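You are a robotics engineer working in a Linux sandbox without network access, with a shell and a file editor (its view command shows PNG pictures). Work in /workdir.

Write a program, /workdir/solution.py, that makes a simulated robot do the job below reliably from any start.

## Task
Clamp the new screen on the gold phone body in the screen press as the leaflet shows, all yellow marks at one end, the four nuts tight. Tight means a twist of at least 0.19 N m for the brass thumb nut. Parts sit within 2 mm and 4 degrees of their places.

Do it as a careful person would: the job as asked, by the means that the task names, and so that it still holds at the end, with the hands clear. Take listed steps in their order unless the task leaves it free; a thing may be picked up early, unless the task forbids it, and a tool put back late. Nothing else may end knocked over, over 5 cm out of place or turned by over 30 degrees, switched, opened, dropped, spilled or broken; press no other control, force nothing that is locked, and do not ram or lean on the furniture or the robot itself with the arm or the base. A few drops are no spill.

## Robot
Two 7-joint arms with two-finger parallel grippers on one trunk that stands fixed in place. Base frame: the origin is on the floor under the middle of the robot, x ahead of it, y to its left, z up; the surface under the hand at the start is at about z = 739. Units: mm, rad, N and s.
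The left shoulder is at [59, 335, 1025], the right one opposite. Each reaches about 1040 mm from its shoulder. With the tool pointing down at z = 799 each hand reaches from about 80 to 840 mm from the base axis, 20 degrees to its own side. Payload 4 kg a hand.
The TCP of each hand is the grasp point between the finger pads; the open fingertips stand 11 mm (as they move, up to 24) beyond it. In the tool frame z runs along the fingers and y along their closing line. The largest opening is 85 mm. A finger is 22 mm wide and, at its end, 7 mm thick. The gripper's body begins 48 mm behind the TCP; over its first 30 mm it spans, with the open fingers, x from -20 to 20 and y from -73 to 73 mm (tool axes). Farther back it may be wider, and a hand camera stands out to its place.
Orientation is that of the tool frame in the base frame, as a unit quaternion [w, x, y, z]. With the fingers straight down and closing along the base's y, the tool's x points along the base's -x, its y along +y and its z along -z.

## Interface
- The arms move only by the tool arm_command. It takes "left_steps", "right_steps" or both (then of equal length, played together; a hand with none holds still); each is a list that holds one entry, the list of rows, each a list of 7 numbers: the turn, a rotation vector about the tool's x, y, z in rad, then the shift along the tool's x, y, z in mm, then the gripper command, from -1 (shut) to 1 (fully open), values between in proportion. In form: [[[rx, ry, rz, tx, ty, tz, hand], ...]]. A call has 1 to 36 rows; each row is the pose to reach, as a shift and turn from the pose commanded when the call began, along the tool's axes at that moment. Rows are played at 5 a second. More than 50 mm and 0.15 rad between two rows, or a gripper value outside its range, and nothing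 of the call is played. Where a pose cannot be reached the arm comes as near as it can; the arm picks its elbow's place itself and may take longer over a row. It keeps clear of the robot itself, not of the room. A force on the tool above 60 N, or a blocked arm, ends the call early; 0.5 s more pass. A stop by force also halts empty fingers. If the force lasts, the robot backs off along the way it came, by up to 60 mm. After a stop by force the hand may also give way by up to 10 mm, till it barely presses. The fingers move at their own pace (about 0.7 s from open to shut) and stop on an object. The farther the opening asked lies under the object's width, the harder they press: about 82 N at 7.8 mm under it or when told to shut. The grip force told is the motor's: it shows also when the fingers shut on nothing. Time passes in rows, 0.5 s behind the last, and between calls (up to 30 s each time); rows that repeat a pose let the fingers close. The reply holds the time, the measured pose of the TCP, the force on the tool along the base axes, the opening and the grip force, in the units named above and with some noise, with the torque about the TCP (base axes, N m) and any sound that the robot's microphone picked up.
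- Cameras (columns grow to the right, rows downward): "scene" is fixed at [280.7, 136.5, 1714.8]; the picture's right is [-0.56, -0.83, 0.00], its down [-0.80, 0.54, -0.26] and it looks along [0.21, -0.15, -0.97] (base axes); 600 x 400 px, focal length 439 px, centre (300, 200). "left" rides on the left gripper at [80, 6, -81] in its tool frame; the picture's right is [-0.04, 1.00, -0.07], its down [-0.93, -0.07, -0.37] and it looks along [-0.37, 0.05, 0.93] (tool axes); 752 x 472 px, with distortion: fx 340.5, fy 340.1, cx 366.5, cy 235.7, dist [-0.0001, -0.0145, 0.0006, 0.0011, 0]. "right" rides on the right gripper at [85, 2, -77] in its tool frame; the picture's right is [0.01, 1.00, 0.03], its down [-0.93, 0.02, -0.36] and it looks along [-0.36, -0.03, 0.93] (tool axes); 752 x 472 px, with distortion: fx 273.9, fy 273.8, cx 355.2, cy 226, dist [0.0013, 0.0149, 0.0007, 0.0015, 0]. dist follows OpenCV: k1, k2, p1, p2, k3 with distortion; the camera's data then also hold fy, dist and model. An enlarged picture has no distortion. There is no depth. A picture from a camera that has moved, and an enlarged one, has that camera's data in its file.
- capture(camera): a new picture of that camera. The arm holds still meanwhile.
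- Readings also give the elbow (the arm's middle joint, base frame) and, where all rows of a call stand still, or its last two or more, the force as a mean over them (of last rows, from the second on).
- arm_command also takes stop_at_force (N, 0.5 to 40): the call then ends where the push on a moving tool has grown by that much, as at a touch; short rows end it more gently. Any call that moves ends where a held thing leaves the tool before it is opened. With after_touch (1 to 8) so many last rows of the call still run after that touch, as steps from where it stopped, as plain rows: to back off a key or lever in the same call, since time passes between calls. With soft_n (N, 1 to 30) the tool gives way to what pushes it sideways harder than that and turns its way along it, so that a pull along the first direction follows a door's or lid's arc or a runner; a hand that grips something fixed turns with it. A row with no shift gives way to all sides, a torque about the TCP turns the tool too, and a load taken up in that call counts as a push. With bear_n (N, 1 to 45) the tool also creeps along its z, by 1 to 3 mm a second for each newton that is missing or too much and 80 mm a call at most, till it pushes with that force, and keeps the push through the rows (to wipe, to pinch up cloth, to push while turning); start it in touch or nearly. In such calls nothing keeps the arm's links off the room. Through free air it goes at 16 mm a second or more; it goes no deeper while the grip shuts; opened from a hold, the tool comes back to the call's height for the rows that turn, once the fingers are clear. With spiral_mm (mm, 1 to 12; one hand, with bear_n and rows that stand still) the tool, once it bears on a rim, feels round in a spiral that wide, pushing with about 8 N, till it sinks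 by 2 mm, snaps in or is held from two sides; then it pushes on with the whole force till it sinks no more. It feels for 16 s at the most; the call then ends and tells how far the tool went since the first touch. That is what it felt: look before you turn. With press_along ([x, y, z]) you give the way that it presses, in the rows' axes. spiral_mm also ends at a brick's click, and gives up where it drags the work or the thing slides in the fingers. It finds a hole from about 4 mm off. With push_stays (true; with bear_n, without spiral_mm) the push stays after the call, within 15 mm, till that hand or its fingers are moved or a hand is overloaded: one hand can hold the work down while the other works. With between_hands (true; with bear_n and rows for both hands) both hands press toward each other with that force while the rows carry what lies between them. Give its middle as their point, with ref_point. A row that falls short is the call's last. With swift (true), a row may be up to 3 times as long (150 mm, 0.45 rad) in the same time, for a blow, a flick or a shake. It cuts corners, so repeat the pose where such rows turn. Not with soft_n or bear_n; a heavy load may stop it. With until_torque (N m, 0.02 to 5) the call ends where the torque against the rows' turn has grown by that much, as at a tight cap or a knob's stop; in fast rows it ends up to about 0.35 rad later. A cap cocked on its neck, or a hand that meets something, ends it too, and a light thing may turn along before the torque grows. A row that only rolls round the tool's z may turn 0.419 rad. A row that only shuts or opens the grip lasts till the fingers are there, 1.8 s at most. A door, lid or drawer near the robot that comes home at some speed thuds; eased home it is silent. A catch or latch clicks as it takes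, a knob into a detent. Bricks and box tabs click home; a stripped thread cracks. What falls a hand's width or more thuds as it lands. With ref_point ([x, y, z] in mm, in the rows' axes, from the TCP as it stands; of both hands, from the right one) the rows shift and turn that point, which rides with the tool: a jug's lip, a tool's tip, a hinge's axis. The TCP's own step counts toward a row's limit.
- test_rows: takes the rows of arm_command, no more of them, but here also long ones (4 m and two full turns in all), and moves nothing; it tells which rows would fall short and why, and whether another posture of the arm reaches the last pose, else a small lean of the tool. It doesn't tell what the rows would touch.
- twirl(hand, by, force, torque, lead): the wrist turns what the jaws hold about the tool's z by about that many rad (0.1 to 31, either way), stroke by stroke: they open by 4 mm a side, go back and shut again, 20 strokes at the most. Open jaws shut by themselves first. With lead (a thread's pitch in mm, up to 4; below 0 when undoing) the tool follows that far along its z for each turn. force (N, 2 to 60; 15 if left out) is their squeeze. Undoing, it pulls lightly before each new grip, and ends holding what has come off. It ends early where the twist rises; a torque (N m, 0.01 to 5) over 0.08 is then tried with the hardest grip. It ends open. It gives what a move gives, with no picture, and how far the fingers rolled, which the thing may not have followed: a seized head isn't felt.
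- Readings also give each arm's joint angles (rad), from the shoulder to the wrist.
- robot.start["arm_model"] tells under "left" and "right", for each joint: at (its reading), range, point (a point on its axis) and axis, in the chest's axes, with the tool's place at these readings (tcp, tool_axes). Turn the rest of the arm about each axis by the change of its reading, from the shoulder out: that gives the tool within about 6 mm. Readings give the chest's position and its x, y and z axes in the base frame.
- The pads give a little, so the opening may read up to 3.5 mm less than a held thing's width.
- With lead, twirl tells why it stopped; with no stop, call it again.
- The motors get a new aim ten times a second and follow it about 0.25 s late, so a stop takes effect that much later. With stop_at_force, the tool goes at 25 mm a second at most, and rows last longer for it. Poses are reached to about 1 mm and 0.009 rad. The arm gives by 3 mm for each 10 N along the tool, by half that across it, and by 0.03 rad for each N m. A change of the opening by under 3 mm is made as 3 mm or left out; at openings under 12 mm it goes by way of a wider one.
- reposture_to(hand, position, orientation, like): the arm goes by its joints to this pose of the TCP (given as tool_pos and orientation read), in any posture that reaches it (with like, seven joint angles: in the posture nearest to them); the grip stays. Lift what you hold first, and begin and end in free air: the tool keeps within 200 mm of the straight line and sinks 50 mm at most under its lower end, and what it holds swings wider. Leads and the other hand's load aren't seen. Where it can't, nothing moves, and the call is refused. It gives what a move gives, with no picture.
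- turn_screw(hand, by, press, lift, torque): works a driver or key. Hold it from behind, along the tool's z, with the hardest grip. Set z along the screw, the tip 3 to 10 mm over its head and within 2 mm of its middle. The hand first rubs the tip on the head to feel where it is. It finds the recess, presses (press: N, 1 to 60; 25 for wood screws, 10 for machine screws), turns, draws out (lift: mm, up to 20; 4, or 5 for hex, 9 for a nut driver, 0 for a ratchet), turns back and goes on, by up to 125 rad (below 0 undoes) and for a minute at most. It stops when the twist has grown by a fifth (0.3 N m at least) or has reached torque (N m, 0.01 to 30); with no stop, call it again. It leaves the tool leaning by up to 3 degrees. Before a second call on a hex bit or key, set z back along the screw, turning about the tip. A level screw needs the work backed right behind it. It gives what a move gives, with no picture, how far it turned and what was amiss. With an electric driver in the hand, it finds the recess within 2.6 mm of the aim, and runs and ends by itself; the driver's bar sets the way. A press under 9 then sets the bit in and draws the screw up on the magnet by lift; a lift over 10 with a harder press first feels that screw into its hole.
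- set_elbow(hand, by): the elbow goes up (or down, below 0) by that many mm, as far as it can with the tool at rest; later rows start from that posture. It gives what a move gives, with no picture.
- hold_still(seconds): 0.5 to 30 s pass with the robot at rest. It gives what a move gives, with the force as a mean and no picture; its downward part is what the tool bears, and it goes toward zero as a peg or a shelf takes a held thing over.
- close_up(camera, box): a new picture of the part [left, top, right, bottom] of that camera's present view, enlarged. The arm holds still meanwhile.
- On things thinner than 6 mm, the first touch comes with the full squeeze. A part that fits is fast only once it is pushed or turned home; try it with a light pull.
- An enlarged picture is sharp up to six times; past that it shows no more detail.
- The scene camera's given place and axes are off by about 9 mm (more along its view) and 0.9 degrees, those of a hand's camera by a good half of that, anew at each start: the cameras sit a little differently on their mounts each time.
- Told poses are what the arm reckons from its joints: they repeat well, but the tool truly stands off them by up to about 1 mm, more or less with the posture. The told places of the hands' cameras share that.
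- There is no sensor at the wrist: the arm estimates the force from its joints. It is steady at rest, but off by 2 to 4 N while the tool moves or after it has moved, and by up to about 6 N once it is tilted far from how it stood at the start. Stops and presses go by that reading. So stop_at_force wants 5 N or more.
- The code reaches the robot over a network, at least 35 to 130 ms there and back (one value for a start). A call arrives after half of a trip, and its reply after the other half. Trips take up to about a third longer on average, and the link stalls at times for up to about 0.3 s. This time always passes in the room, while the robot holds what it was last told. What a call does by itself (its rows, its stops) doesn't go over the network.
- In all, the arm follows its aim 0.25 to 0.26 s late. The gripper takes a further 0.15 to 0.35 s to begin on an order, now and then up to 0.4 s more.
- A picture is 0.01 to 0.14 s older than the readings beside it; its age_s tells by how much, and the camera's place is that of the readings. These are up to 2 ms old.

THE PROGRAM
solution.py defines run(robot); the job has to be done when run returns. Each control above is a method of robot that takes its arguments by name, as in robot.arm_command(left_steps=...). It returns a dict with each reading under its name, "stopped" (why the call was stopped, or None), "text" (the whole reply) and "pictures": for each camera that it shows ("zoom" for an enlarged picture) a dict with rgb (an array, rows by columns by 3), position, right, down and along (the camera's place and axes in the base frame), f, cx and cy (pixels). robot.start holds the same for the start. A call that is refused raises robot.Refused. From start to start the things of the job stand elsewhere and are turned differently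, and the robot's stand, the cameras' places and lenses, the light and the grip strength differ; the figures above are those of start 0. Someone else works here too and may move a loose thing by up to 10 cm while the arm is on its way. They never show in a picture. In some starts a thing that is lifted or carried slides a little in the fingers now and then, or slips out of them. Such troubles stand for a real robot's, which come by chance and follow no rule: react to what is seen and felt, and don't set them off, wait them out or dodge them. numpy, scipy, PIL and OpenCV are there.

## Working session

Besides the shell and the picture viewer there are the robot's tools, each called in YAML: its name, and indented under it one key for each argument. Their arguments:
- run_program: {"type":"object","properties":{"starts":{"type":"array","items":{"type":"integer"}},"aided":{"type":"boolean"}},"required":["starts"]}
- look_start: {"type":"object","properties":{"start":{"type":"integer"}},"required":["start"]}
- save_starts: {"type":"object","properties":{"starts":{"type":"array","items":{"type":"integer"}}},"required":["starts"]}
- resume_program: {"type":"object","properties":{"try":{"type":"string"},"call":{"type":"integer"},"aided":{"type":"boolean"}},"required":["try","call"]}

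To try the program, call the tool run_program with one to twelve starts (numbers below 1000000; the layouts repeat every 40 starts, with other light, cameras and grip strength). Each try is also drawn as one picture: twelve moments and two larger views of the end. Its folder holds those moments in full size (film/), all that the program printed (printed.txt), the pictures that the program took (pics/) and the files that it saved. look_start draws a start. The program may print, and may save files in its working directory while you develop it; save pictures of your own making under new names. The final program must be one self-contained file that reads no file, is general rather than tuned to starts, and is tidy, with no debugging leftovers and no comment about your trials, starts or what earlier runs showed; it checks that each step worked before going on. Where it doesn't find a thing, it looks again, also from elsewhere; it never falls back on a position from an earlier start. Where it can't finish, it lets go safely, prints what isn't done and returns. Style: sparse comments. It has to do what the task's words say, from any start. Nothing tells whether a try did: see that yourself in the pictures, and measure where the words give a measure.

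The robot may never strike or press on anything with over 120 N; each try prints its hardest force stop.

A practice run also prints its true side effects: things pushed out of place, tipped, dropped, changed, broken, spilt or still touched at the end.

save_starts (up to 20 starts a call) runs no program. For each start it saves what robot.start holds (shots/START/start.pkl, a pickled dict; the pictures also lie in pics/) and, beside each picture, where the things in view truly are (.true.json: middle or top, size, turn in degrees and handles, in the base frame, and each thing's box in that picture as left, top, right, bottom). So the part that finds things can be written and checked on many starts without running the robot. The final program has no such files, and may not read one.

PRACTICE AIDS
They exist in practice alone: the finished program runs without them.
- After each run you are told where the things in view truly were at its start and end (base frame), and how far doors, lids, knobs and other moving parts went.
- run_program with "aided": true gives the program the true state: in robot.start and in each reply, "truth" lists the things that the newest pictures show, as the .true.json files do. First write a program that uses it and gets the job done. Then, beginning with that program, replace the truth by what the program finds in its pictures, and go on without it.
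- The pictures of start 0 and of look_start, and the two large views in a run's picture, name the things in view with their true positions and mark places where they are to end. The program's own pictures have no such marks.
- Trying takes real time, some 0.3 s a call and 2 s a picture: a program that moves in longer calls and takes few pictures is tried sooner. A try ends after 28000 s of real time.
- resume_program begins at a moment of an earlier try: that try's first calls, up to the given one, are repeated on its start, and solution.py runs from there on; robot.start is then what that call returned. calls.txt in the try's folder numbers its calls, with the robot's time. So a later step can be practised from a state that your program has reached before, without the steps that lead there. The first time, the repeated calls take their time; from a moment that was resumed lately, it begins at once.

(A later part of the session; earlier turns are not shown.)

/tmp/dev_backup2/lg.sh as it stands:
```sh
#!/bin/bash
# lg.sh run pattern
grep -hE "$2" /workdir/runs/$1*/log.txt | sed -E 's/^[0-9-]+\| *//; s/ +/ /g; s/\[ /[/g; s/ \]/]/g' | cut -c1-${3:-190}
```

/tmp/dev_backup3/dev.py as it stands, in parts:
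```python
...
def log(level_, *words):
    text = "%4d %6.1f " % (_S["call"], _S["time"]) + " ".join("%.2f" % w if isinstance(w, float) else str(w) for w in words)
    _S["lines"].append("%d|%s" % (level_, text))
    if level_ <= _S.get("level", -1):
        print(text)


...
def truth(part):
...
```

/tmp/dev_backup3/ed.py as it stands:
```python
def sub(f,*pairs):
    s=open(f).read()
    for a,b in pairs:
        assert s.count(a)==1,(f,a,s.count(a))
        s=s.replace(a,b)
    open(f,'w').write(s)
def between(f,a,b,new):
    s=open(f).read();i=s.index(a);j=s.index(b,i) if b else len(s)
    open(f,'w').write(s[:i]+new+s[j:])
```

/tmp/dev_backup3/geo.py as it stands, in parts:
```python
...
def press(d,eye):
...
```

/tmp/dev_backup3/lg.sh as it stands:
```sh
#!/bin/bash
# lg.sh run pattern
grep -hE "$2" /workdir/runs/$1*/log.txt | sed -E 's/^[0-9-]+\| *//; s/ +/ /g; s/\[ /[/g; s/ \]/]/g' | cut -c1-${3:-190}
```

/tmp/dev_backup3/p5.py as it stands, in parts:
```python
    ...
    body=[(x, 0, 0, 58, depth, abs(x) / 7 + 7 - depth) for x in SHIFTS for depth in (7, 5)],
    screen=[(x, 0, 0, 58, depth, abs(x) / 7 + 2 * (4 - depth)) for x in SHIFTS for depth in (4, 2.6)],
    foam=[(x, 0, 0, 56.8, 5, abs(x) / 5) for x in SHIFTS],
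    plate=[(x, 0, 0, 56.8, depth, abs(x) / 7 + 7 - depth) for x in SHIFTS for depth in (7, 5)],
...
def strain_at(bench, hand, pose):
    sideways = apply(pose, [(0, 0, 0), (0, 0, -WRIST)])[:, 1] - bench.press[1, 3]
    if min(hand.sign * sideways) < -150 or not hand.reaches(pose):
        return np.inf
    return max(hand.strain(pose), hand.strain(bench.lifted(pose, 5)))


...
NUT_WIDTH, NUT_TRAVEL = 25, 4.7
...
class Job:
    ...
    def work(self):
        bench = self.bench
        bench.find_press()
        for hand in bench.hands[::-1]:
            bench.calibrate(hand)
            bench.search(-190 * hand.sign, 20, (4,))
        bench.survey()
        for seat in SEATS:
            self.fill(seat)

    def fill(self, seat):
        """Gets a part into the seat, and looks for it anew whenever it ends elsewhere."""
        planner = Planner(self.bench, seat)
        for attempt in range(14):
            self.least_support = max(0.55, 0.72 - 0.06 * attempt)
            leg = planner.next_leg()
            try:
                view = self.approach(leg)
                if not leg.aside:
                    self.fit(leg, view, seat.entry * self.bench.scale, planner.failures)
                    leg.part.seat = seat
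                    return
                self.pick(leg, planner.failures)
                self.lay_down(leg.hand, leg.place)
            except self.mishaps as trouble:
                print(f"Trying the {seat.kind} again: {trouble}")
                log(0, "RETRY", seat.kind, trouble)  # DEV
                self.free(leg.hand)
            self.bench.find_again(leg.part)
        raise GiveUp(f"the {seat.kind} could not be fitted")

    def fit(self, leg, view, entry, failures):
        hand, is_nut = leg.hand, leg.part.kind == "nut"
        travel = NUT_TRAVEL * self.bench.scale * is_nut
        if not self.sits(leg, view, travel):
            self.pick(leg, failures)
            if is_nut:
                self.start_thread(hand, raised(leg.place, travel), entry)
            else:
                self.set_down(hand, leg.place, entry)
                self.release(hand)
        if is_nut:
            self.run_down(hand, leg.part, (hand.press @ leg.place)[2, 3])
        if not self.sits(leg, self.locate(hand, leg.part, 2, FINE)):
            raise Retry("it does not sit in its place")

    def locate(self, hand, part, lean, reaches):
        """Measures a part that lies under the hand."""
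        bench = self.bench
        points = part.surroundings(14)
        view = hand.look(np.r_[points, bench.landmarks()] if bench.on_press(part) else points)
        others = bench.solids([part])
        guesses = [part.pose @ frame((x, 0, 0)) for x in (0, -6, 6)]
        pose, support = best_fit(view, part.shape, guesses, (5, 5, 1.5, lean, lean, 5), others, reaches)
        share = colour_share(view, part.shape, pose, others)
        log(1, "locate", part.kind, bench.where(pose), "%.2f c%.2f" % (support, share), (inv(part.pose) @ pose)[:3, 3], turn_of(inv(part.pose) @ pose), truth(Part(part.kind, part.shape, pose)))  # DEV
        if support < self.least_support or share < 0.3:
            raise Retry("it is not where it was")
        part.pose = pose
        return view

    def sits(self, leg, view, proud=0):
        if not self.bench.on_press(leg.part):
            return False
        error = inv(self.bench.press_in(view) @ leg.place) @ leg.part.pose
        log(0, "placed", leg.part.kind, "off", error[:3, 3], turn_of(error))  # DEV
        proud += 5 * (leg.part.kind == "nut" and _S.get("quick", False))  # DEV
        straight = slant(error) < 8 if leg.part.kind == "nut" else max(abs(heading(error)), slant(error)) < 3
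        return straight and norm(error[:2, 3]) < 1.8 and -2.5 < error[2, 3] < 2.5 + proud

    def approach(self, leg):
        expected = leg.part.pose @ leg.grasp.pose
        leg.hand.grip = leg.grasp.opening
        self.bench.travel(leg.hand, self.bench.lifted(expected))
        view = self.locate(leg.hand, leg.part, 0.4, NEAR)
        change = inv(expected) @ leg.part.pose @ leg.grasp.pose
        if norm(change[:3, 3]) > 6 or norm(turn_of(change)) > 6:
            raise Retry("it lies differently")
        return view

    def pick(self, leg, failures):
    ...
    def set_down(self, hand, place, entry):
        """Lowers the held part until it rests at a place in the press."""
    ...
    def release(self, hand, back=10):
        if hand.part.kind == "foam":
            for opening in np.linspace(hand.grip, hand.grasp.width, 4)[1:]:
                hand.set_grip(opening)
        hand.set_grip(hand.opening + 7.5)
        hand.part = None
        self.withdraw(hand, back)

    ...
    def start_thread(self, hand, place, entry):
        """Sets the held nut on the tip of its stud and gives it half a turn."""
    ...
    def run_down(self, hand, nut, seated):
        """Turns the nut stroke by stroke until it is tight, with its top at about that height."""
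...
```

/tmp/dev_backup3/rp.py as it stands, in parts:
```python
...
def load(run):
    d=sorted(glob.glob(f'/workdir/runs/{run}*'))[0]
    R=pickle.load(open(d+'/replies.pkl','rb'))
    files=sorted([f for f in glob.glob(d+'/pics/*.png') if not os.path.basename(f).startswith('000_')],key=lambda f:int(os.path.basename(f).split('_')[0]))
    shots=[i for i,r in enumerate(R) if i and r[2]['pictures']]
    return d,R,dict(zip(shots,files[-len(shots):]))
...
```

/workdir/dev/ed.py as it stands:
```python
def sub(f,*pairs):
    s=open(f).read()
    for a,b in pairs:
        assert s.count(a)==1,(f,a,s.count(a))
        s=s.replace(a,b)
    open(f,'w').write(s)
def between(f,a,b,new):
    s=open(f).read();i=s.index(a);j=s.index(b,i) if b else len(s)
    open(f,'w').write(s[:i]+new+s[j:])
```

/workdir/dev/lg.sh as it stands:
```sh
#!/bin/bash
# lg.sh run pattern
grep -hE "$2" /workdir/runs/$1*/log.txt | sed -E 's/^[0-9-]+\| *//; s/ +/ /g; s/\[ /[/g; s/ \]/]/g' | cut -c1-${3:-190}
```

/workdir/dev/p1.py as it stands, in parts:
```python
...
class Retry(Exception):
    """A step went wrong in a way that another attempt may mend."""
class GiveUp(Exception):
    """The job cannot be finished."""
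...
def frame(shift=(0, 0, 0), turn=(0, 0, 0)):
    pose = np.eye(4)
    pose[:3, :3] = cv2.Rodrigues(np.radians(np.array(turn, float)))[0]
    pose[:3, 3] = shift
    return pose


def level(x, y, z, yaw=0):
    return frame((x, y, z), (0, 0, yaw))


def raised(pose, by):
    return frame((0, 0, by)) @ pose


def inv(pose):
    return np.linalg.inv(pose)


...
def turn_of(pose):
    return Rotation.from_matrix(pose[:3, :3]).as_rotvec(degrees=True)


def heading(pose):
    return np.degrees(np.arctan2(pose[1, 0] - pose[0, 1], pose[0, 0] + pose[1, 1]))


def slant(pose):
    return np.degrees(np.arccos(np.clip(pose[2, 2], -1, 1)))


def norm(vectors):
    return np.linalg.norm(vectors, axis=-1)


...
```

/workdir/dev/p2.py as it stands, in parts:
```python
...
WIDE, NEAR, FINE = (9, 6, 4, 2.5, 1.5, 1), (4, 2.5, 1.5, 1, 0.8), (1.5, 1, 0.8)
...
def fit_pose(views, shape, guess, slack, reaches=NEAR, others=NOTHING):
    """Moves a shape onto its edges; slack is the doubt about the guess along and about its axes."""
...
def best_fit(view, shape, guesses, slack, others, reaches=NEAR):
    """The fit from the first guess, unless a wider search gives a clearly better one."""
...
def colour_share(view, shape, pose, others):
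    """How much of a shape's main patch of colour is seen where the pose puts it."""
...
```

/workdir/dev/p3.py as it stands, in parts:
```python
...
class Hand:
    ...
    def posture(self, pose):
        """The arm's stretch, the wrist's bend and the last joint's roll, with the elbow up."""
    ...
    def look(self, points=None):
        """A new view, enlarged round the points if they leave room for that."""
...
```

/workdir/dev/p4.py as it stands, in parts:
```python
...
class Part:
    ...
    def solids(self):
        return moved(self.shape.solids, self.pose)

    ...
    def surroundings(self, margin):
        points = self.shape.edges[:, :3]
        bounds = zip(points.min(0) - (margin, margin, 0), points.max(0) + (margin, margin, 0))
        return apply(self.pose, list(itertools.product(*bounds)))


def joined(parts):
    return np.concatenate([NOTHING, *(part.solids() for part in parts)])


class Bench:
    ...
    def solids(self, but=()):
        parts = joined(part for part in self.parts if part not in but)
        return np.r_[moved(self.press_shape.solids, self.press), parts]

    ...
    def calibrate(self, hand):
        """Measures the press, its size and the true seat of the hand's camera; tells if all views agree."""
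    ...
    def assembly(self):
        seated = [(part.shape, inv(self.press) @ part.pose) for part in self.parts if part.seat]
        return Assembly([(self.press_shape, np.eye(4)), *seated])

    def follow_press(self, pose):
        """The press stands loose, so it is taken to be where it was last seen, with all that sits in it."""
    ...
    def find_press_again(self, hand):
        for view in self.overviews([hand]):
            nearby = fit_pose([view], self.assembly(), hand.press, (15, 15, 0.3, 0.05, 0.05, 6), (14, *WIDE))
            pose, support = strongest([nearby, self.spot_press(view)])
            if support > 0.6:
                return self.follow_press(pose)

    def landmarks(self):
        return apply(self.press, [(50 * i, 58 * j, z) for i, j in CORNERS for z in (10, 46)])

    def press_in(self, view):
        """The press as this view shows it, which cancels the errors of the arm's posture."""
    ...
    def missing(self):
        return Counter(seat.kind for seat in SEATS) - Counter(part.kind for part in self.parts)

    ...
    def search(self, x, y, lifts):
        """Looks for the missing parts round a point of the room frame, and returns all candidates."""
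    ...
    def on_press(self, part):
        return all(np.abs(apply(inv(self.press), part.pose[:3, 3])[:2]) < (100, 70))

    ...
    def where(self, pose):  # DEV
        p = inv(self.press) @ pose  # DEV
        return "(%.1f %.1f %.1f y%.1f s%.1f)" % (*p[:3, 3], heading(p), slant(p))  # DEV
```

```bash
cd /workdir && python - <<'E'
import sys;sys.path.insert(0,'dev')
from ed import *
f='dev/p4.py'
between(f,"    def press_in(self, view):","    def missing(self):",'''    def press_in(self, view):
        """The press as this view shows it, which cancels the errors of the arm's posture."""
        known, whole = view.hand.press, self.assembly()
        parts, loose = joined(self.parts), joined(part for part in self.parts if not part.seat)
        pose, most = known, 0
        for yaw, x, y in itertools.product((0, -3, 3), (0, -6, 6), (0, -6, 6)):
            rough = fit_pose([view], whole, known @ level(x, y, 0, yaw), (5, 5, 0.3, 0.05, 0.05, 4), NEAR, loose)
            exact = fit_pose([view], self.press_shape, rough.pose, (1, 1, 0.3, 0.05, 0.05, 0.3), FINE, parts)
            support = (rough.support + (exact.support or rough.support)) / 2
            if support > most + 0.03:
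                pose, most = (exact if exact.support > 0.6 else rough).pose, support
            if most > 0.78:
                break
        log(2, "  press", "%.2f %s %.2f" % (most, (inv(known) @ pose)[:3, 3], heading(inv(known) @ pose)))  # DEV
        if most < 0.55:
            self.find_press_again(view.hand)
            raise Retry("the press has moved")
        self.follow_press(pose)
        return pose

''')
E
python build.py; export OMP_NUM_THREADS=1 OPENBLAS_NUM_THREADS=1; python dev/t3.py 015 > /tmp/a.txt 2>&1 & python dev/t3.py '01[34]' > /tmp/b.txt 2>&1; wait; cat /tmp/b.txt /tmp/a.txt | sed -E 's/ +/ /g; s/\[ /[/g; s/\| old[^|]*//' | awk '/pkl/ || ($3<0.76 || !/pert 0\.[0-3]/) && $1<900'
```

```text
1641 lines
/tmp/dp/013_start3.pkl
224 9 0.72 [-0.06 0.67 -0.49] -0.20 2.0s | pert 0.0 0.0
/tmp/dp/014_start1.pkl
/tmp/dp/014_start17.pkl
/tmp/dp/014_start19.pkl
221 7 0.75 [0.4 0.45 -0.04] -0.06 1.8s | pert 0.0 -0.0
271 9 0.70 [0.24 1.47 0.03] 0.27 1.7s | pert 0.0 -0.0
357 11 0.72 [0.21 1.58 1.12] 0.33 2.8s | pert 0.2 -0.0
/tmp/dp/014_start2.pkl
/tmp/dp/015_start10.pkl
265 4 0.65 [0.57 3.43 -1.2 ] 2.34 1.4s | pert 0.1 -0.0
479 6 0.74 [0.46 2.78 -1.76] 2.36 1.7s | pert 0.0 0.0
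/tmp/dp/015_start4.pkl
466 8 0.70 [0.45 -0.19 -0.71] -0.03 2.0s | pert 0.0 -0.0
479 8 0.70 [0.12 -0.18 -0.34] 0.04 2.0s | pert 0.0 -0.0
487 8 0.72 [0.02 -0.45 -0.32] -0.12 2.0s | pert 0.1 0.0
494 8 0.73 [0.19 -0.14 -0.25] 0.03 2.0s | pert 0.0 -0.0
546 9 0.65 [-0.31 0.41 -0.56] -0.36 2.3s | pert 0.0 0.0
560 9 0.48 [3.84 0.56 0.91] 2.30 2.4s | pert None
573 9 0.64 [-1.29 1.02 -0.66] -0.80 2.2s | pert 0.5 -0.1
587 9 0.57 [1.54 0.3 0.93] -1.56 2.3s | pert 0.3 0.1
600 9 0.65 [1.69 -2.59 -0.72] -0.85 2.3s | pert 0.3 -0.0
614 9 0.45 [2.05 -1.07 0.13] 0.56 2.4s | pert None
637 9 0.46 [1.31 5.01 -0.62] -1.52 2.4s | pert None
643 9 0.41 [-4.76 -1.4 0.45] 1.50 2.5s | pert None
734 9 0.43 [4.9 -6.11 0.05] -0.15 2.5s | pert None
803 9 0.40 [-6.22 -0.83 -0.03] 0.44 2.2s | pert None
809 9 0.37 [-7.14 -0.89 0.15] 1.38 2.4s | pert None
832 9 0.35 [-6.05 -6.61 -0.05] 1.27 2.7s | pert None
838 9 0.35 [-5.73 -5.72 -0.02] -2.72 2.6s | pert None
854 9 0.36 [5.26 6.46 -0.02] 2.66 2.6s | pert None
860 9 0.30 [-0.21 -0.42 0.06] 1.03 2.5s | pert None
```

```bash
cd /workdir && grep -E '^[0-9-]+\| +(4[6-9][0-9]) ' runs/015_start4/log.txt | sed -E 's/^[0-9-]+\| *//; s/ +/ /g' | grep -v 'cand\|try' | cut -c1-200; dev/lg.sh 012 'stroke|twist' 170 | head -40
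```

```text
460 1031.9 locate nut (320.9 -6.2 1.5 y-98.2 s0.5) 0.96 c1.00 [-0.69 0.31 0.47] [-0.06 -0.08 -0.01] T[ 0.3 -0.2 0.3] yaw 18.0/165 tilt 0
461 1036.1 move right 17 err [-0.24 -0.2 -0.24] [0.03 0.16 0.05] F [-0.7 0.1 0.8] open 35.5 T 0.12 roll 192/217 
462 1037.8 move right 1 err [ 0.33 0.06 -0.07] [0.02 0.12 0.03] F [-0.9 -0.2 0.6] open 24.5 T 0.09 roll 192/217 
462 1037.8 gripped nut 24.8 24.5 [-0.9 -0.2 0.6] [ 0.26 0. -0.14]
463 1039.0 move right 3 err [ 0.43 0.04 -0.15] [0.01 0.08 0.02] F [-0.7 0.2 -1.7] open 24.5 T -0.18 roll 193/217 
464 1040.5 move right 4 err [-0.2 0.03 0.35] [0.01 0.06 0.02] F [-0.7 -1.1 -1.7] open 24.5 T -0.17 roll 196/217 
465 1044.3 move right 16 err [ 0.02 -0.44 -0.09] [ 0.21 -0.03 0. ] F [-0.5 -0.5 -1.4] open 24.5 T -0.02 roll 146/148 
466 1044.3 sight nut 0.94 c1.00 [ 1. -0.35 -0.7 ] [-0.07 -0.52 -0. ] T[ 0.3 -0. 0.3] yaw 117.0/-96 tilt 1
466 1044.3 press 0.94 [ 0.3 0.08 -0.19] [ 0.01 -0. -0.02]
467 1045.6 move right 2 err [0.01 0.03 0.38] [ 0.05 0.01 -0.07] F [-0.3 0.1 -1. ] open 24.5 T -0.06 roll 146/148 
468 1045.6 sight nut 0.91 c1.00 [-0.14 -0.14 0.3 ] [-0.39 0.2 -0. ] T[ 0.6 0.3 -0.3] yaw 117.0/-96 tilt 1
469 1047.7 move right 6 err [-0.56 0.09 -0.24] [-0.07 -0.16 -0.11] F [-0.2 0.6 -1. ] open 24.5 T 0.14 roll 146/149 
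469 1047.7 down nut [-0.56 0.09 -3.24] [-0.2 0.6 -1. ]
470 1052.8 move right 22 err [-0.46 0.39 -0.76] [-0.02 -0.37 0.1 ] F [-2.1 1.6 -4. ] open 24.0 T 0.07 roll 261/283 
471 1054.8 move right 7 err [-0.47 0.82 -1.06] [ 0.03 -0.29 -0.24] F [-1.2 2.8 -3.3] open 24.0 T -0.07 roll 307/336 
472 1056.0 move right 1 err [ 0.37 -0.53 1.06] [-0.11 0.11 0.09] F [ 0.2 0. -1.2] open 33.2 T 0.01 roll 308/336 
472 1056.0 arc 322.50 0.00
473 1057.4 move right 4 err [ 0.2 -0.08 0.07] [ 0.09 -0.21 -0.18] F [ 0.3 0.2 -2.1] open 33.2 T -0.01 roll 309/338 
474 1062.9 move right 15 err [ 0.2 -0.88 1.11] [-0. 0. -0.23] F [-1. 0.6 -1. ] open 33.2 T -0.10 roll 56/23 
475 1064.1 move right 1 err [-0.26 0.49 -0.03] [-0. 0.11 -0.05] F [-1.1 2.7 -1.2] open 23.6 T -0.02 roll 56/23 
476 1069.3 move right 14 err [-0.1 0.42 -0.59] [ 0.04 -0.11 0.33] F [-1.2 -0.5 -0.9] open 23.6 T 0.01 roll 304/338 
476 1069.3 stroke 315.00 435.00 23.6 [-1.2 -0.5 -0.9] [ 0.24 -0.01 0.01] T[0.8 0.1 6. ] yaw -23.0/-96 tilt 0
477 1070.6 move right 1 err [ 0.03 0.3 -0.32] [ 0.03 -0.07 0.23] F [-0.4 0.3 -1. ] open 32.8 T 0.09 roll 304/338 
478 1072.2 move right 5 err [-0.57 -0.09 0.19] [ 0.02 -0.05 0.16] F [-0.6 0. -1.8] open 32.8 T -0.01 roll 305/338 
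479 1072.2 locate nut (33.1 45.9 56.8 y88.6 s0.5) 0.97 c1.00 [-2.24 -0.96 -2.05] [ 0.23 -0.45 -7.65] T[-1.4 -0.9 3. ] yaw -23.0/-8 tilt 0
479 1072.2 press 0.88 [ 0.12 -0.16 -0.16] [-0.01 -0.01 0.06]
479 1072.2 placed nut off [2.43 0.27 1.59] [ 0.58 -0.09 148.03]
479 1072.2 RETRY nut it does not sit in its place
480 1074.8 move right 9 err [-0.18 -0.56 -0.52] [-0.12 0.1 -0.01] F [-0.4 -0.9 0. ] open 85.2 T -0.11 roll 302/319 
482 1077.4 move right 9 err [0.35 0.12 0.75] [-0.06 0.39 -0.1 ] F [-0.9 -0.1 -1.4] open 85.2 T -0.01 roll 263/291 
484 1081.0 move right 14 err [ 0.52 0.04 -0.32] [-0.1 -0.25 -0.03] F [-0.9 -1.3 -1.6] open 85.2 T -0.03 roll 208/223 
485 1081.0 inspect nut (33.1 45.9 56.8 y88.6 s0.5) 3 0.89 (31.4 47.7 53.8 y90.5 s1.3) T[0.5 0.7 0. ] yaw -23.0/-6 tilt 0
485 1081.0 plan nut ways_to_seat 0.0 right w 25/35 [ 0. -0. 12.77] tilt -1 lean -1 roll 207 | tilt -0 lean -0 roll 209 | (31.7 47.6 55.7 y90.0 s0.0)
486 1089.9 move right 7 err [-0.33 0.31 0.42] [-0.04 -0.1 0.1 ] F [-0.6 0.9 -0.8] open 35.2 T -0.10 roll 187/207 
487 1089.9 locate nut (31.7 48.5 54.4 y90.5 s1.0) 0.97 c1.00 [ 0.79 -0.26 0.66] [-0.28 -0.2 0.02] T[1.2 0.4 0.7] yaw -23.0/-6 tilt 0
487 1089.9 press 0.79 [-0.2 -0.17 0.21] [-0. 0.06 0.05]
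487 1089.9 placed nut off [ 0.65 -0.31 -1.08] [ 0.71 0.46 -0.04]
487 1089.9 arc 322.50 0.00
488 1091.5 move right 4 err [ 0.02 -0.33 -0.24] [ 0.1 -0.24 -0.39] F [-0.9 0.3 -0.3] open 35.2 T 0.03 roll 189/210 
489 1094.9 move right 9 err [0.72 0.47 0.66] [-0.23 -0.23 -0.34] F [ 0.4 -1.2 -0.6] open 35.2 T -0.06 roll 55/23 
490 1096.3 move right 1 err [0.5 0.13 0.06] [-0.05 -0.16 -0.13] F [ 0.3 -1.1 -0.8] open 23.6 T -0.07 roll 56/23 
491 1101.4 move right 14 err [ 0.42 1.17 -0.84] [-0.02 -0.26 0.23] F [ 1.1 1.3 -1.8] open 23.6 T 0.11 roll 300/338 
491 1101.4 stroke 315.00 435.00 23.6 [ 1.1 1.3 -1.8] [ 0.43 -0.07 0.11] T[1.2 0.4 1.7] yaw 22.0/-6 tilt 0
492 1102.7 move right 1 err [-0.21 -0.48 0.91] [ 0.05 -0.03 0.16] F [-0.3 0.1 -1.4] open 32.8 T -0.04 roll 300/338 
493 1104.3 move right 5 err [-0.43 -0.73 -0.2 ] [ 0.03 -0.02 0.11] F [ 0. -1.2 -2.2] open 32.8 T -0.03 roll 301/338 
494 1104.3 locate nut (31.5 47.6 52.9 y96.3 s0.3) 1.00 c1.00 [-0.85 0.23 -0.5 ] [ 0.29 -0.17 0.03] T[0.5 0.5 0.2] yaw 22.0/0 tilt 0
494 1104.3 press 0.95 [ 0.18 -0.11 -0.11] [-0.01 -0.01 0.05]
494 1104.3 placed nut off [-0.28 0.13 -2.29] [ 0.1 -0.14 5.72]
494 1104.3 seated nut
494 1104.3 plan nut ways_to_seat 4.3 left w 25/35 [-0. -0. 12.77] tilt 0 lean 0 roll 306 | tilt 0 lean -0 roll 309 | (31.7 -47.6 55.7 y-30.0 s0.0)
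495 1108.0 move right 13 err [-0.2 0.93 1.18] [0.21 0.09 0.08] F [ 0. 0.6 -1.1] open 32.8 T 0.01 roll 261/296 
496 1110.5 move left 9 err [ 1.05 -0.09 -0.42] [-0.13 0.05 -0.14] F [-0.1 -0.4 0.3] open 35.2 T -0.14 roll 287/306 
497 1110.5 locate nut (-320.8 -31.5 0.8 y1.9 s0.0) 0.96 c1.00 [ 0.47 -0.57 -0.78] [ 0.05 -0.05 -0.01] T[-0.8 0.4 0.6] yaw -117.0/-94 tilt 0
498 1114.3 move left 15 err [ 0.57 0.02 -0.04] [-0.07 -0.04 -0.15] F [ 0.5 0.1 -2.5] open 35.2 T -0.03 roll 284/306 
499 1115.5 move left 1 err [-0.4 -0.09 0.47] [-0.09 0.13 -0.11] F [-0.8 0.8 -1.9] open 25.2 T -0.06 roll 284/306 
499 1115.5 gripped nut 24.8 25.2 [-0.8 0.8 -1.9] [-0.23 -0.08 0.46]
```

```bash
cd /workdir && python - <<'E'
import sys;sys.path.insert(0,'dev')
from rp import *
d,R,F=load('015_start4')
P=[t for t in R[466][2]['truth'] if 'screen press' in t['name']][0];print(P)
for i in range(466,495):
    r=R[i]
    if r[0]=='arm_command':
        p=r[2].get('right_tool_pos')
        print(i,[(t['centre'],t['yaw'],t.get('tilt')) for t in r[2].get('truth') or [] if 'nut' in t['name'] and abs(t['centre'][0]-p[0])+abs(t['centre'][1]-p[1])<20], p, r[2]['right_ft_force'])
E
dev/lg.sh 01[34] 'down nut' 100; ls runs/01[012]*/; grep -h -i 'twist\|stroke' runs/01[012]*/log.txt | cut -c1-150 | head -40
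```

```text
{'name': 'screen press', 'centre': [546.0, -71.0, 782.0], 'size': [182.0, 122.0, 56.0], 'yaw': -96.0, 'tilt': 0, 'foot_top_z': [754.0, 810.0]}
467 [([590.0, -108.0, 828.0], 117.0, 1)] [591.2, -107.0, 847.8] [-0.3, 0.1, -1.0]
469 [([590.0, -108.0, 817.0], 117.0, 1)] [590.6, -106.9, 837.3] [-0.2, 0.6, -1.0]
470 [([590.0, -108.0, 815.0], -16.0, 0)] [590.9, -108.4, 835.2] [-2.1, 1.6, -4.0]
471 [([590.0, -108.0, 815.0], -68.0, 0)] [590.0, -108.1, 834.9] [-1.2, 2.8, -3.3]
472 [([590.0, -108.0, 815.0], -68.0, 0)] [590.7, -109.2, 836.7] [0.2, 0.0, -1.2]
473 [([590.0, -108.0, 815.0], -68.0, 0)] [591.0, -108.0, 839.8] [0.3, 0.2, -2.1]
474 [([590.0, -108.0, 815.0], -68.0, 0)] [591.0, -108.8, 840.5] [-1.0, 0.6, -1.0]
475 [([590.0, -108.0, 815.0], -68.0, 0)] [590.6, -107.7, 839.7] [-1.1, 2.7, -1.2]
476 [([590.0, -108.0, 814.0], -23.0, 0)] [590.7, -107.5, 838.8] [-1.2, -0.5, -0.9]
477 [([590.0, -108.0, 814.0], -23.0, 0)] [590.8, -107.5, 838.9] [-0.4, 0.3, -1.0]
478 [([590.0, -108.0, 814.0], -23.0, 0)] [590.2, -107.8, 852.9] [-0.6, 0.0, -1.8]
480 [] [607.7, -59.5, 892.2] [-0.4, -0.9, 0.0]
482 [] [582.2, -144.0, 899.0] [-0.9, -0.1, -1.4]
484 [] [611.4, -115.7, 900.5] [-0.9, -1.3, -1.6]
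486 [([590.0, -108.0, 814.0], -23.0, 0)] [590.3, -107.4, 854.1] [-0.6, 0.9, -0.8]
488 [([590.0, -108.0, 814.0], -23.0, 0)] [591.3, -108.1, 834.1] [-0.9, 0.3, -0.3]
489 [([590.0, -108.0, 814.0], -23.0, 0)] [592.0, -107.3, 835.0] [0.4, -1.2, -0.6]
490 [([590.0, -108.0, 814.0], -23.0, 0)] [592.0, -107.5, 834.6] [0.3, -1.1, -0.8]
491 [([590.0, -108.0, 813.0], 22.0, 0)] [591.7, -106.6, 833.5] [1.1, 1.3, -1.8]
492 [([590.0, -108.0, 813.0], 22.0, 0)] [591.2, -107.9, 835.0] [-0.3, 0.1, -1.4]
493 [([590.0, -108.0, 813.0], 22.0, 0)] [590.9, -108.3, 852.5] [0.0, -1.2, -2.2]
185 314.5 down nut [0.23 -0.14 0.06] [-1.7 -1.3 5.5]
207 365.0 down nut [0.01 -0.13 0.13] [-0.2 -1. 1.2]
236 421.4 down nut [0.13 0.04 0.36] [-2. 0.2 3.7]
257 469.4 down nut [0.15 -0.1 0.03] [1.6 -1.2 1.5]
200 372.2 down nut [0.46 -0.27 -0.33] [1.2 -0.6 -2.2]
222 421.7 down nut [0.3 0.26 -0.34] [-1.9 -0.7 5.1]
243 466.1 down nut [0.19 0.5 0.05] [-1.6 2.6 5.1]
263 503.3 down nut [0.08 0.12 -0.08] [-0.9 2. 5.7]
239 406.5 down nut [0.36 0.4 0.33] [-2.5 1.5 4.2]
261 453.1 down nut [0.08 0.44 0.58] [-2.4 -0.9 5.1]
295 518.1 down nut [-0.3 0.31 0.63] [-1.7 1.6 3.6]
340 600.8 down nut [-0.62 -0.38 -3.16] [0. -1. 0.1]
runs/010_start0/:
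calls.txt
film
film.png
log.txt
pics
printed.txt
replies.pkl
solution.py

runs/011_start0/:
calls.txt
film
film.png
log.txt
pics
printed.txt
replies.pkl
solution.py

runs/012_start0/:
calls.txt
film
film.png
log.txt
pics
printed.txt
replies.pkl
solution.py
```

```bash
cd /workdir && python - <<'E'
import sys;sys.path.insert(0,'dev')
from ed import *
sub('dev/p4.py',("        if most < 0.55:\n            self.find_press_again","        if most < 0.5:\n            self.find_press_again"))
f='dev/p5.py'
sub(f,('''    screen=[(x, 0, 0, 58, depth, abs(x) / 7 + 2 * (4 - depth)) for x in SHIFTS for depth in (4, 2.6)],
''','''    screen=[(x, 0, 0, 58, depth, abs(x) / 7 + cost)
            for x in SHIFTS for depth, cost in ((4, 0), (5, 0.8), (2.6, 2.8))],
'''),
("[:, 1] - bench.press[1, 3]","[:, 1] - bench.room[1, 3]"),
('''            bench.calibrate(hand)
            bench.search(-190 * hand.sign, 20, (4,))
''','''            if not any(bench.calibrate(hand) for _ in range(3)):
                raise GiveUp("the press could not be measured")
            bench.search(-190 * hand.sign, 20, [0])
'''),
('''                    leg.part.seat = seat
''','''                    leg.part.seat, leg.part.pose = seat, self.bench.press @ leg.place
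'''),
)
between(f,"    def fit(self, leg, view","    def approach(self, leg):",'''    def fit(self, leg, view, entry, failures):
        hand, is_nut = leg.hand, leg.part.kind == "nut"
        if not self.sits(leg, view):
            self.pick(leg, failures)
            if is_nut:
                self.start_thread(hand, raised(leg.place, NUT_TRAVEL * self.bench.scale), entry)
            else:
                self.set_down(hand, leg.place, entry)
                self.release(hand)
        if is_nut:
            self.run_down(hand, leg.part, hand.press @ leg.place)
        if not self.sits(leg, self.locate(hand, leg.part, 2, FINE)):
            raise Retry("it does not sit in its place")

    def locate(self, hand, part, lean, reaches):
        """Measures a part that lies under the hand."""
        bench = self.bench
        points = part.surroundings(14)
        view = hand.look(np.r_[points, bench.landmarks()] if bench.on_press(part) else points)
        others, upright = bench.solids([part]), np.abs(part.pose[2, :3]) > 0.7
        slack = np.r_[np.where(upright, 1.5, 5), np.where(upright, 5, lean)]
        guesses = [part.pose @ frame((x, 0, 0)) for x in (0, -6, 6)]
        pose, support = best_fit(view, part.shape, guesses, slack, others, reaches)
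        share = colour_share(view, part.shape, pose, others)
        log(1, "locate", part.kind, bench.where(pose), "%.2f c%.2f" % (support, share), (inv(part.pose) @ pose)[:3, 3], turn_of(inv(part.pose) @ pose), truth(Part(part.kind, part.shape, pose)))  # DEV
        if support < self.least_support or share < 0.3:
            raise Retry("it is not where it was")
        part.pose = pose
        return view

    def sits(self, leg, view):
        """Whether the part is in its seat; for a nut, whether the stud runs through it."""
        if not self.bench.on_press(leg.part):
            return False
        error = inv(self.bench.press_in(view) @ leg.place) @ leg.part.pose
        aside, above = norm(error[:2, 3]), error[2, 3]
        log(0, "placed", leg.part.kind, "off", error[:3, 3], turn_of(error))  # DEV
        if leg.part.kind == "nut":
            return aside < 4 and -4 < above < NUT_TRAVEL + 4 and slant(error) < 12
        return aside < 1.8 and abs(above) < 2.5 and max(abs(heading(error)), slant(error)) < 3

''')
E
grep -n "def pinch(self" -A 45 dev/p5.py | head -5; for r in 013_start1 013_start3 014_start19 014_start2 015_start4 015_start10; do grep -hE -B7 'bunched' runs/$r*/log.txt | grep -E 'move' | sed -E 's/^[0-9-]+\| *//; s/ +/ /g; s/\] \[[^]]*\] F/] F/; s/T .*//' | cut -c1-100| head -14 ; echo; done
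```

```text
276:    def pinch(self, leg):
277-        hand, part, grasp = leg[:3]
278-        hand.set_grip(grasp.width - (5.5 if part.kind == "nut" else 4.5))
279-        if leg.aside and not hand.pinches():
280-            hand.set_grip(0)

98 174.5 move right 18 err [ 0.09 -0.02 -0.9 ] F [-0.9 -1. 0.4] open 70.8 
99 176.7 move right 14 err [ 0.66 -0.31 13.07] F [-1.9 1.2 1. ] open 70.8 
100 177.5 move right 1 err [-0.6 0.6 0.05] F [-1. 0.6 -0.3] open 70.8 
101 178.8 move right 1 err [-0.42 0.42 0.03] F [ 0.1 -0.4 1. ] open 52.8 
102 184.4 move right 1 err [0.51 0.39 2.42] F [-1.2 -0.3 5.2] open 36.3 
103 186.0 move right 1 err [ 1.05 -0.02 2.8 ] F [-1. 0.1 7.7] open 22.8 

116 205.9 move right 15 err [-0.74 0.71 -0.72] F [-1.6 0.1 1.5] open 62.6 
117 208.5 move right 14 err [ 0.38 -0.1 12.79] F [-0.8 0.1 2. ] open 62.6 
118 209.3 move right 1 err [ 0.3 0.3 -0.34] F [ 0. -0.2 0.1] open 62.6 
119 214.8 move right 1 err [-0.29 0.11 -0.34] F [ 0.4 -0.9 -0.2] open 47.5 
120 216.6 move right 1 err [-0.7 0.08 1.46] F [-0.9 -0.4 3.1] open 32.8 
121 218.0 move right 1 err [-0.89 0.15 2.02] F [-1.5 -0.3 3.8] open 20.5 

119 234.6 move right 17 err [-0.16 0.41 0.02] F [ 0.4 -1.2 -2.7] open 71.2 
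120 237.1 move right 14 err [ 0.09 -0.01 13.11] F [ 0.5 -1.3 -2.2] open 71.5 
121 237.9 move right 1 err [ 0.4 0.1 -0.35] F [ 0.4 -1.2 -4.7] open 71.2 
122 239.1 move right 1 err [ 0.28 0.17 -0.04] F [ 0. -1. -4.2] open 53.5 
123 240.3 move right 1 err [-2.6 0.12 1.87] F [-4.9 -1.2 0.2] open 38.5 
124 242.3 move right 1 err [-1.42 0.28 2.51] F [-1.4 -3.3 -2.1] open 23.2 

170 378.1 move right 15 err [-0.03 -0.33 -0.27] F [-0.7 -0.4 -1. ] open 67.2 
171 380.9 move right 14 err [0.28 0.37 9.71] F [-2. -0.3 -0.2] open 67.2 
172 381.7 move right 1 err [ 0.4 -0.3 -0.4] F [-1.2 0.1 -1.1] open 67.2 
173 382.9 move right 1 err [ 0.48 -0.31 0.12] F [-0.9 -0.1 -0.6] open 50.0 
174 388.6 move right 1 err [-0.46 0.58 1.89] F [-2.7 1.8 3. ] open 36.4 
175 390.2 move right 1 err [0.88 0.11 2.32] F [-0.5 0.4 5.3] open 21.6 
188 430.1 move right 17 err [ 0.11 -0.41 -0.18] F [-1.7 -0.8 -1.9] open 67.2 
189 432.6 move right 14 err [-0.02 -0.48 12.97] F [-2.5 1. 0.4] open 67.2 
190 433.5 move right 1 err [-0.4 0.9 -0.9] F [-2.2 0.1 -2.7] open 67.2 
191 439.1 move right 1 err [-0.28 0.53 -0.43] F [-1.8 -0.3 -1.8] open 49.6 
192 440.5 move right 1 err [ 1.2 -0.23 1.1 ] F [-0.5 -1.3 1.4] open 35.5 
193 442.4 move right 1 err [ 1.84 -0.96 1.47] F [ 0.9 -1.9 1.6] open 21.6 

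213 444.6 move right 17 err [-0.19 -0.2 0.24] F [ 0.1 -1.5 1.8] open 67.3 
214 447.3 move right 14 err [ 0.37 0.16 11.27] F [-0.1 -0.1 2.1] open 67.3 
215 448.0 move right 1 err [ 0.2 -0.1 -0.33] F [ 0.1 -0.4 -0.7] open 67.3 
216 449.2 move right 1 err [0.24 0.13 0.07] F [1.2 0.7 2.1] open 49.3 
217 450.7 move right 1 err [1.37 0.29 2.05] F [ 1.5 -0.1 3.4] open 35.1 
218 452.3 move right 1 err [0.96 0.4 2.03] F [1.1 1.4 3.2] open 21.5 
231 490.5 move right 14 err [0.45 0.35 0.07] F [ 1.8 -0.8 3.5] open 67.3 
232 491.2 move right 1 err [0.12 0.04 0.23] F [-0.1 0.5 2.3] open 67.3 
233 496.8 move right 1 err [0.08 0.03 0.06] F [0.2 0.4 2.1] open 49.3 
234 498.3 move right 1 err [-2.44 -0.08 0.44] F [-2.4 -0.2 3.1] open 34.8 
235 500.0 move right 1 err [-7.61 0.04 1.31] F [-12.3 -4.3 9.9] open 21.5 
257 547.1 move right 11 err [-0.05 -0.24 -0.08] F [-0.3 -2.5 1. ] open 67.3 
258 547.8 move right 1 err [ 0.07 -0.27 0.21] F [-0.1 -1.2 1. ] open 67.3 
259 549.2 move right 1 err [ 0.05 -0.19 -0.05] F [ 0.5 -1. 0.6] open 49.3 
```

```bash
cd /workdir && grep -n "def run_down\|def tighten\|def pull_up" -A 42 runs/012_start0/solution.py | head -70; tail -32 runs/012_start0/log.txt | sed -E 's/^[0-9-]+\| *//; s/ +/ /g' | cut -c1-230
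```

```text
1060:    def tighten(self, leg):
1061-        bench, hand = self.bench, leg.hand
1062-        axis = hand.press @ leg.place
1063-        width = 24 * bench.scale
1064-        start = raised(hand.aim, -1.5)
1065-        first = [axis @ level(0, 0, 0, -yaw) @ inv(axis) @ start for yaw in np.arange(0, 150, 7.5)]
1066-        hand.follow([start, *itertools.takewhile(lambda pose: hand.strain(pose) < np.inf, first)])
1067-        arc = self.stroke_plan(hand, axis)
1068-        upright = slant(arc[0]) > 179
1069-        log(1, "arc", len(arc) * 7.5, upright)  # DEV
1070-        hand.set_grip(width + 9)
1071-        at = int(np.argmin([norm(turn_of(inv(hand.aim) @ pose)) for pose in arc]))
1072-        sunk = 0.3
1073-        hand.move(raised(arc[at], -sunk))
1074-        stride = 3 if upright else 1
1075-        for _ in range(30):
1076-            hand.follow([raised(pose, -sunk) for pose in arc[:at + 1:stride][::-1]])
1077-            hand.set_grip(width - 6)
1078-            stopped = hand.follow([raised(pose, -sunk) for pose in arc[stride::stride]], until_torque=0.25)
1079-            at = int(np.argmin([norm(turn_of(inv(hand.aim) @ pose)) for pose in arc]))
1080-            log(1, "stroke", at * 7.5, "sunk %.1f" % sunk, stopped, hand.opening, hand.force, hand.torque, truth(leg.part))  # DEV
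1081-            if stopped:
1082-                hand.set_grip(0)
1083-                hand.follow([axis @ level(0, 0, 0, -yaw) @ inv(axis) @ hand.aim for yaw in (2, 4, 6, 8, 8)])
1084-                loaded = self.twist(hand)
1085-                hand.set_grip(width + 9)
1086-                twist = loaded - self.twist(hand)
1087-                log(1, "twist", twist, truth(leg.part))  # DEV
1088-                if twist > 0.3:
1089-                    break
1090-            sunk = min(sunk + at * 7.5 / 360, 4.7 * bench.scale)
1091-            hand.set_grip(width + 9)
1092-            hand.follow([raised(arc[at], -sunk)])
1093-        hand.part, leg.part.pose = None, raised(axis, -4.7 * bench.scale)
1094-        hand.move(bench.lifted(hand.aim))
1095-
1096-    def twist(self, hand):
1097-        readings = []
1098-        for _ in range(6):
1099-            hand.read(self.robot.hold_still(seconds=0.5))
1100-            readings.append(hand.torque[2])
1101-        log(1, "  torques", np.array(readings))  # DEV
1102-        return np.mean(readings)
49 225.6 move right 5 err [0.34 0.27 0.18] [ 0.1 -0.09 -0. ] F [ 1.7 -0.1 -1.9] open 42.9 roll 111/112 sw 11 
50 227.0 move right 4 err [-0.02 0.07 -0.22] [ 0.09 -0.08 -0.44] F [ 1.9 -0.1 -1.3] open 42.9 roll 111/112 sw 11 
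52 227.0 up 846.20 [([561.0, 26.0, 777.0], [774.0, 780.0], 0, -83.0)]
53 228.6 move right 4 err [-0.3 -0.3 -0.72] [ 0.26 -0.23 -0.13] F [ 0.1 -0.3 2.5] open 68.8 roll 110/112 sw 11 
54 228.6 locate foam (0.8 0.6 20.3 y1.2 s1.8) 0.77 [-0.1 -0.48 -1.51] [-1.66 -0.85 0.26] T[-0.6 -0. -1.5] yaw -83.0/-83 tilt 0
55 231.4 move right 11 err [-0.31 0.16 -0.86] [ 0.26 -0.23 0.13] F [-0.9 0.3 1.8] open 68.8 roll 110/112 sw 10 
56 232.6 move right 1 err [-0.52 0.01 0.7 ] [ 0.18 -0.16 0.09] F [-0.5 0.5 0.5] open 57.8 roll 110/112 sw 10 
57 233.8 move right 1 err [0.04 0.21 0.99] [-0.05 0.04 0.06] F [-0.8 0.8 2.7] open 46.7 roll 110/112 sw 10 
58 239.4 move right 1 err [0.83 0.65 2.09] [-0.11 -0.06 0.04] F [-0.7 0.9 3. ] open 36.1 roll 110/112 sw 10 
59 239.4 36 36.1 [-0.7 0.9 3. ] 0.50 [([560.0, 27.0, 784.0], [773.0, 795.0], 2, -83.0)]
60 241.1 move right 5 err [-0.52 -0.45 -0.45] [0. 0.05 0.03] F [-0.2 0.4 -2.9] open 35.7 roll 111/112 sw 11 
61 242.4 move right 4 err [-0.22 -0.73 -0.92] [ 0.09 -0.08 -0.12] F [ 0. 0.8 -2.8] open 35.7 roll 111/112 sw 11 
63 242.4 up 844.62 [([559.0, 26.0, 777.0], [774.0, 780.0], 0, -84.0)]
64 244.0 move right 4 err [ 0.3 0. -1.12] [-0.09 0.24 -0.16] F [-0.8 1.9 1.3] open 67.6 roll 111/113 sw 11 
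65 244.0 locate foam (0.7 -1.3 20.8 y1.0 s1.6) 0.88 [ 0.05 -0.33 -1. ] [ 0.65 -1.39 1.1 ] T[-0.3 -0.1 -1. ] yaw -84.0/-83 tilt 0
66 246.9 move right 11 err [-0.37 0.48 -0.66] [-0.1 0.24 -0.04] F [1.1 0.8 1.5] open 67.6 roll 110/111 sw 10 
67 248.1 move right 1 err [0.04 0.24 0.04] [-0.07 0.17 -0.03] F [0.4 1.4 0.4] open 57.8 roll 110/111 sw 10 
68 249.3 move right 1 err [-0.07 0.87 1.73] [-0.05 0.12 -0.1 ] F [-0.4 1.3 1.8] open 39.9 roll 110/112 sw 10 
69 250.9 move right 1 err [0.35 0.51 2.81] [-0.03 0.08 0.01] F [-1.3 0.7 3.2] open 22.0 roll 109/111 sw 11 
70 250.9 22 22.0 [-1.3 0.7 3.2] 2.20 [([560.0, 27.0, 785.0], [773.0, 796.0], 4, -83.0)]
71 252.5 move right 5 err [ 0.24 -0.25 -1.06] [ 0.06 -0.02 0.01] F [-0.8 -0.4 -0.9] open 22.0 roll 111/112 sw 11 
72 253.9 move right 4 err [-0.22 -0.13 -1.62] [-0.01 0.16 -0.12] F [-1.1 0.3 -0.4] open 22.0 roll 111/112 sw 11 
74 253.9 up 842.78 [([561.0, 28.0, 850.0], [834.0, 866.0], 4, -83.0)]
75 258.3 move right 18 err [-0.02 -0.43 -0.82] [-0.01 0.16 -0.12] F [ 1. -0.5 1.7] open 22.0 roll 111/112 sw 10 
76 258.3 down [([561.0, 26.0, 785.0], [772.0, 798.0], 4, -83.0)]
77 259.6 move right 1 err [ 0.09 -0.2 -0.08] [-0.01 0.11 -0.08] F [ 1.1 -0.5 2.1] open 36.1 roll 111/112 sw 10 
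78 260.7 move right 1 err [ 0.06 -0.14 0.05] [ 0.26 -0.31 -0.06] F [ 1.1 -0.2 2.1] open 50.2 roll 111/112 sw 10 
79 261.9 move right 1 err [ 0.04 -0.3 -0.67] [ 0.27 -0.29 -0.04] F [ 1.5 -0.2 1.5] open 63.8 roll 111/112 sw 10 
80 263.3 move right 4 err [ 0.38 -0.03 0.08] [-0.01 0.16 -0.12] F [ 1.1 0.1 -1.9] open 63.8 roll 111/112 sw 11 
81 263.3 locate foam (0.3 0.1 20.8 y1.2 s2.0) 0.86 [ 0.14 -0.23 0.58] [ 1.1 -1.67 0.82] T[ 0.1 0.4 -1. ] yaw -83.0/-83 tilt 0
81 263.3 placed (0.3 0.1 20.8 y1.2 s2.0) [([560.0, 26.0, 777.0], [774.0, 780.0], 0, -83.0)]
81 263.3 end: real 304 cpu 1 retries 0
```

```bash
cd /workdir && grep -l 'twist' runs/*/log.txt; grep -hE -B3 'torques|twist' runs/00[789]*/log.txt | sed -E 's/^[0-9-]+\| *//; s/ +/ /g' | grep -E 'stroke|torques|twist' | cut -c1-260 | head -50
```

```text
runs/008_start0/log.txt
runs/013_start3/log.txt
runs/014_start19/log.txt
181 336.9 stroke 255.00 sunk 3.8 stopped in row 12 (right hand): the torque grew by the amount asked; the commanded pose is now the measured one 23.9 [-0.4 -0.5 0.6] [-0.27 -0.02 0.11] T[-0.3 0.8 10.7] yaw 69.0/-54 tilt 0
189 346.1 torques [0.11 0.11 0.12 0.1 0.1 0.1 ]
196 353.7 torques [0.09 0.1 0.12 0.11 0.09 0.11]
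196 353.7 twist 0.00 T[-0.3 0.8 10.7] yaw 62.0/-54 tilt 0
201 366.2 stroke 277.50 sunk 4.5 stopped in row 14 (right hand): the torque grew by the amount asked; the commanded pose is now the measured one 23.9 [-0.7 -1.5 -0.5] [-0.18 -0.16 -0.5 ] T[-0.3 0.8 11.7] yaw 135.0/-54 tilt 0
209 375.5 torques [ 0.34 0.19 0.06 -0.04 0.04 0.19]
216 382.9 torques [-0.04 -0.04 -0.05 -0.05 -0.04 -0.04]
216 382.9 twist 0.17 T[-0.3 0.8 11.7] yaw 131.0/-54 tilt 0
221 391.7 stroke 15.00 sunk 4.7 stopped in row 2 (right hand): the torque grew by the amount asked; the commanded pose is now the measured one 23.9 [ 1. 0. -0.2] [-0.21 0.2 -0.51] T[-0.3 0.8 11.7] yaw 127.0/-54 tilt 0
229 400.9 torques [-0.03 0.21 0.17 0.03 -0.13 0.08]
236 408.4 torques [-0.17 -0.17 -0.18 -0.17 -0.18 -0.18]
236 408.4 twist 0.23 T[-0.3 0.8 11.7] yaw 122.0/-54 tilt 0
241 413.3 stroke 22.50 sunk 4.7 stopped in row 2 (right hand): the torque grew by the amount asked; the commanded pose is now the measured one 23.9 [-0.9 0.5 -0.9] [-0.11 -0.14 -0.05] T[-0.3 0.8 11.7] yaw 122.0/-54 tilt 0
249 422.4 torques [0.25 0.28 0.27 0.18 0.15 0.04]
256 429.9 torques [-0.15 -0.15 -0.15 -0.16 -0.15 -0.16]
256 429.9 twist 0.35 T[-0.3 0.8 11.7] yaw 116.0/-54 tilt 0
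299 538.1 stroke 135.00 sunk 4.7 stopped in row 7 (right hand): the torque grew by the amount asked; the commanded pose is now the measured one 23.9 [-1.8 -1.4 -1.8] [ 0.26 -0.08 -0.28] T[-0. -0.9 11.5] yaw -171.0/-54 tilt 0
307 547.5 torques [ 0.1 -0.14 0.02 0.3 0.09 -0.06]
314 554.9 torques [-0.05 -0.05 -0.04 -0.05 -0.04 -0.04]
314 554.9 twist 0.10 T[-0. -0.9 11.5] yaw -178.0/-54 tilt 0
319 562.1 stroke 7.50 sunk 4.7 stopped in row 2 (right hand): the torque grew by the amount asked; the commanded pose is now the measured one 23.9 [0.3 1.6 0.4] [-0.33 0.16 -0.37] T[-0. -0.9 11.5] yaw 179.0/-54 tilt 0
327 571.4 torques [0.29 0.1 0.07 0.17 0.3 0.17]
334 579.0 torques [-0.02 -0.03 -0.03 -0.02 -0.01 -0.02]
334 579.0 twist 0.20 T[-0. -0.9 11.5] yaw 174.0/-54 tilt 0
339 583.7 stroke 15.00 sunk 4.7 stopped in row 2 (right hand): the torque grew by the amount asked; the commanded pose is now the measured one 24.3 [-1.5 0.3 0.6] [-0.06 0.02 -0.57] T[-0. -0.9 11.5] yaw 168.0/-54 tilt 0
347 593.0 torques [0.34 0.28 0.23 0.25 0.12 0.01]
354 600.5 torques [-0.03 -0.02 -0.03 -0.03 -0.04 -0.02]
354 600.5 twist 0.23 T[-0. -0.9 11.5] yaw 165.0/-54 tilt 0
359 605.4 stroke 22.50 sunk 4.7 stopped in row 3 (right hand): the torque grew by the amount asked; the commanded pose is now the measured one 23.9 [-1.5 -1.2 -2.4] [-0.01 -0.03 -0.28] T[-0. -0.9 11.5] yaw 163.0/-54 tilt 0
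367 614.6 torques [0.27 0.29 0.34 0.34 0.27 0.28]
374 622.2 torques [0.07 0.08 0.07 0.08 0.08 0.09]
374 622.2 twist 0.22 T[-0. -0.9 11.5] yaw 157.0/-54 tilt 0
379 627.6 stroke 0.00 sunk 4.7 stopped in row 1 (right hand): the torque grew by the amount asked; the commanded pose is now the measured one 25.5 [-1.3 -0.4 -0.3] [-0.14 0.04 -0.2 ] T[-0. -0.9 11.5] yaw 157.0/-54 tilt 0
387 636.9 torques [ 0.07 -0.01 0.14 -0.14 0.12 -0.08]
394 644.3 torques [-0.09 -0.08 -0.09 -0.08 -0.09 -0.08]
394 644.3 twist 0.10 T[-0. -0.9 11.5] yaw 156.0/-54 tilt 0
399 649.0 stroke 0.00 sunk 4.7 stopped in row 1 (right hand): the torque grew by the amount asked; the commanded pose is now the measured one 25.5 [ 0.3 -0.5 -0.7] [-0.18 0.12 -0.2 ] T[-0. -0.9 11.5] yaw 156.0/-54 tilt 0
407 658.2 torques [ 0.17 0.13 -0.12 0.25 -0.12 0.15]
414 666.3 torques [-0.01 0. 0. 0. 0. 0. ]
414 666.3 twist 0.08 T[-0. -0.9 11.5] yaw 156.0/-54 tilt 0
419 670.9 stroke 0.00 sunk 4.7 stopped in row 1 (right hand): the torque grew by the amount asked; the commanded pose is now the measured one 25.5 [-0.3 -0.3 0. ] [-0.04 0.21 -0.34] T[-0. -0.9 11.5] yaw 156.0/-54 tilt 0
427 680.2 torques [-0.12 0.12 -0.09 -0.02 -0.04 0.06]
434 687.8 torques [-0.04 -0.02 -0.04 -0.04 -0.04 -0.03]
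434 687.8 twist 0.02 T[-0. -0.9 11.5] yaw 155.0/-54 tilt 0
439 692.3 stroke 0.00 sunk 4.7 stopped in row 1 (right hand): the torque grew by the amount asked; the commanded pose is now the measured one 25.5 [-1.3 1.1 -1.3] [-0.12 0.01 -0.2 ] T[-0. -0.9 11.5] yaw 155.0/-54 tilt 0
447 701.6 torques [ 0.26 -0.14 0.14 -0.09 0.17 -0.25]
454 709.5 torques [-0.1 -0.11 -0.11 -0.1 -0.1 -0.1 ]
454 709.5 twist 0.12 T[-0. -0.9 11.5] yaw 154.0/-54 tilt 0
459 714.0 stroke 0.00 sunk 4.7 stopped in row 1 (right hand): the torque grew by the amount asked; the commanded pose is now the measured one 25.5 [-2. -1.9 -0.5] [ 0.2 -0.17 -0.07] T[-0. -0.9 11.5] yaw 154.0/-54 tilt 0
467 723.5 torques [-0.03 0.28 -0.1 0.25 -0.02 -0.01]
```

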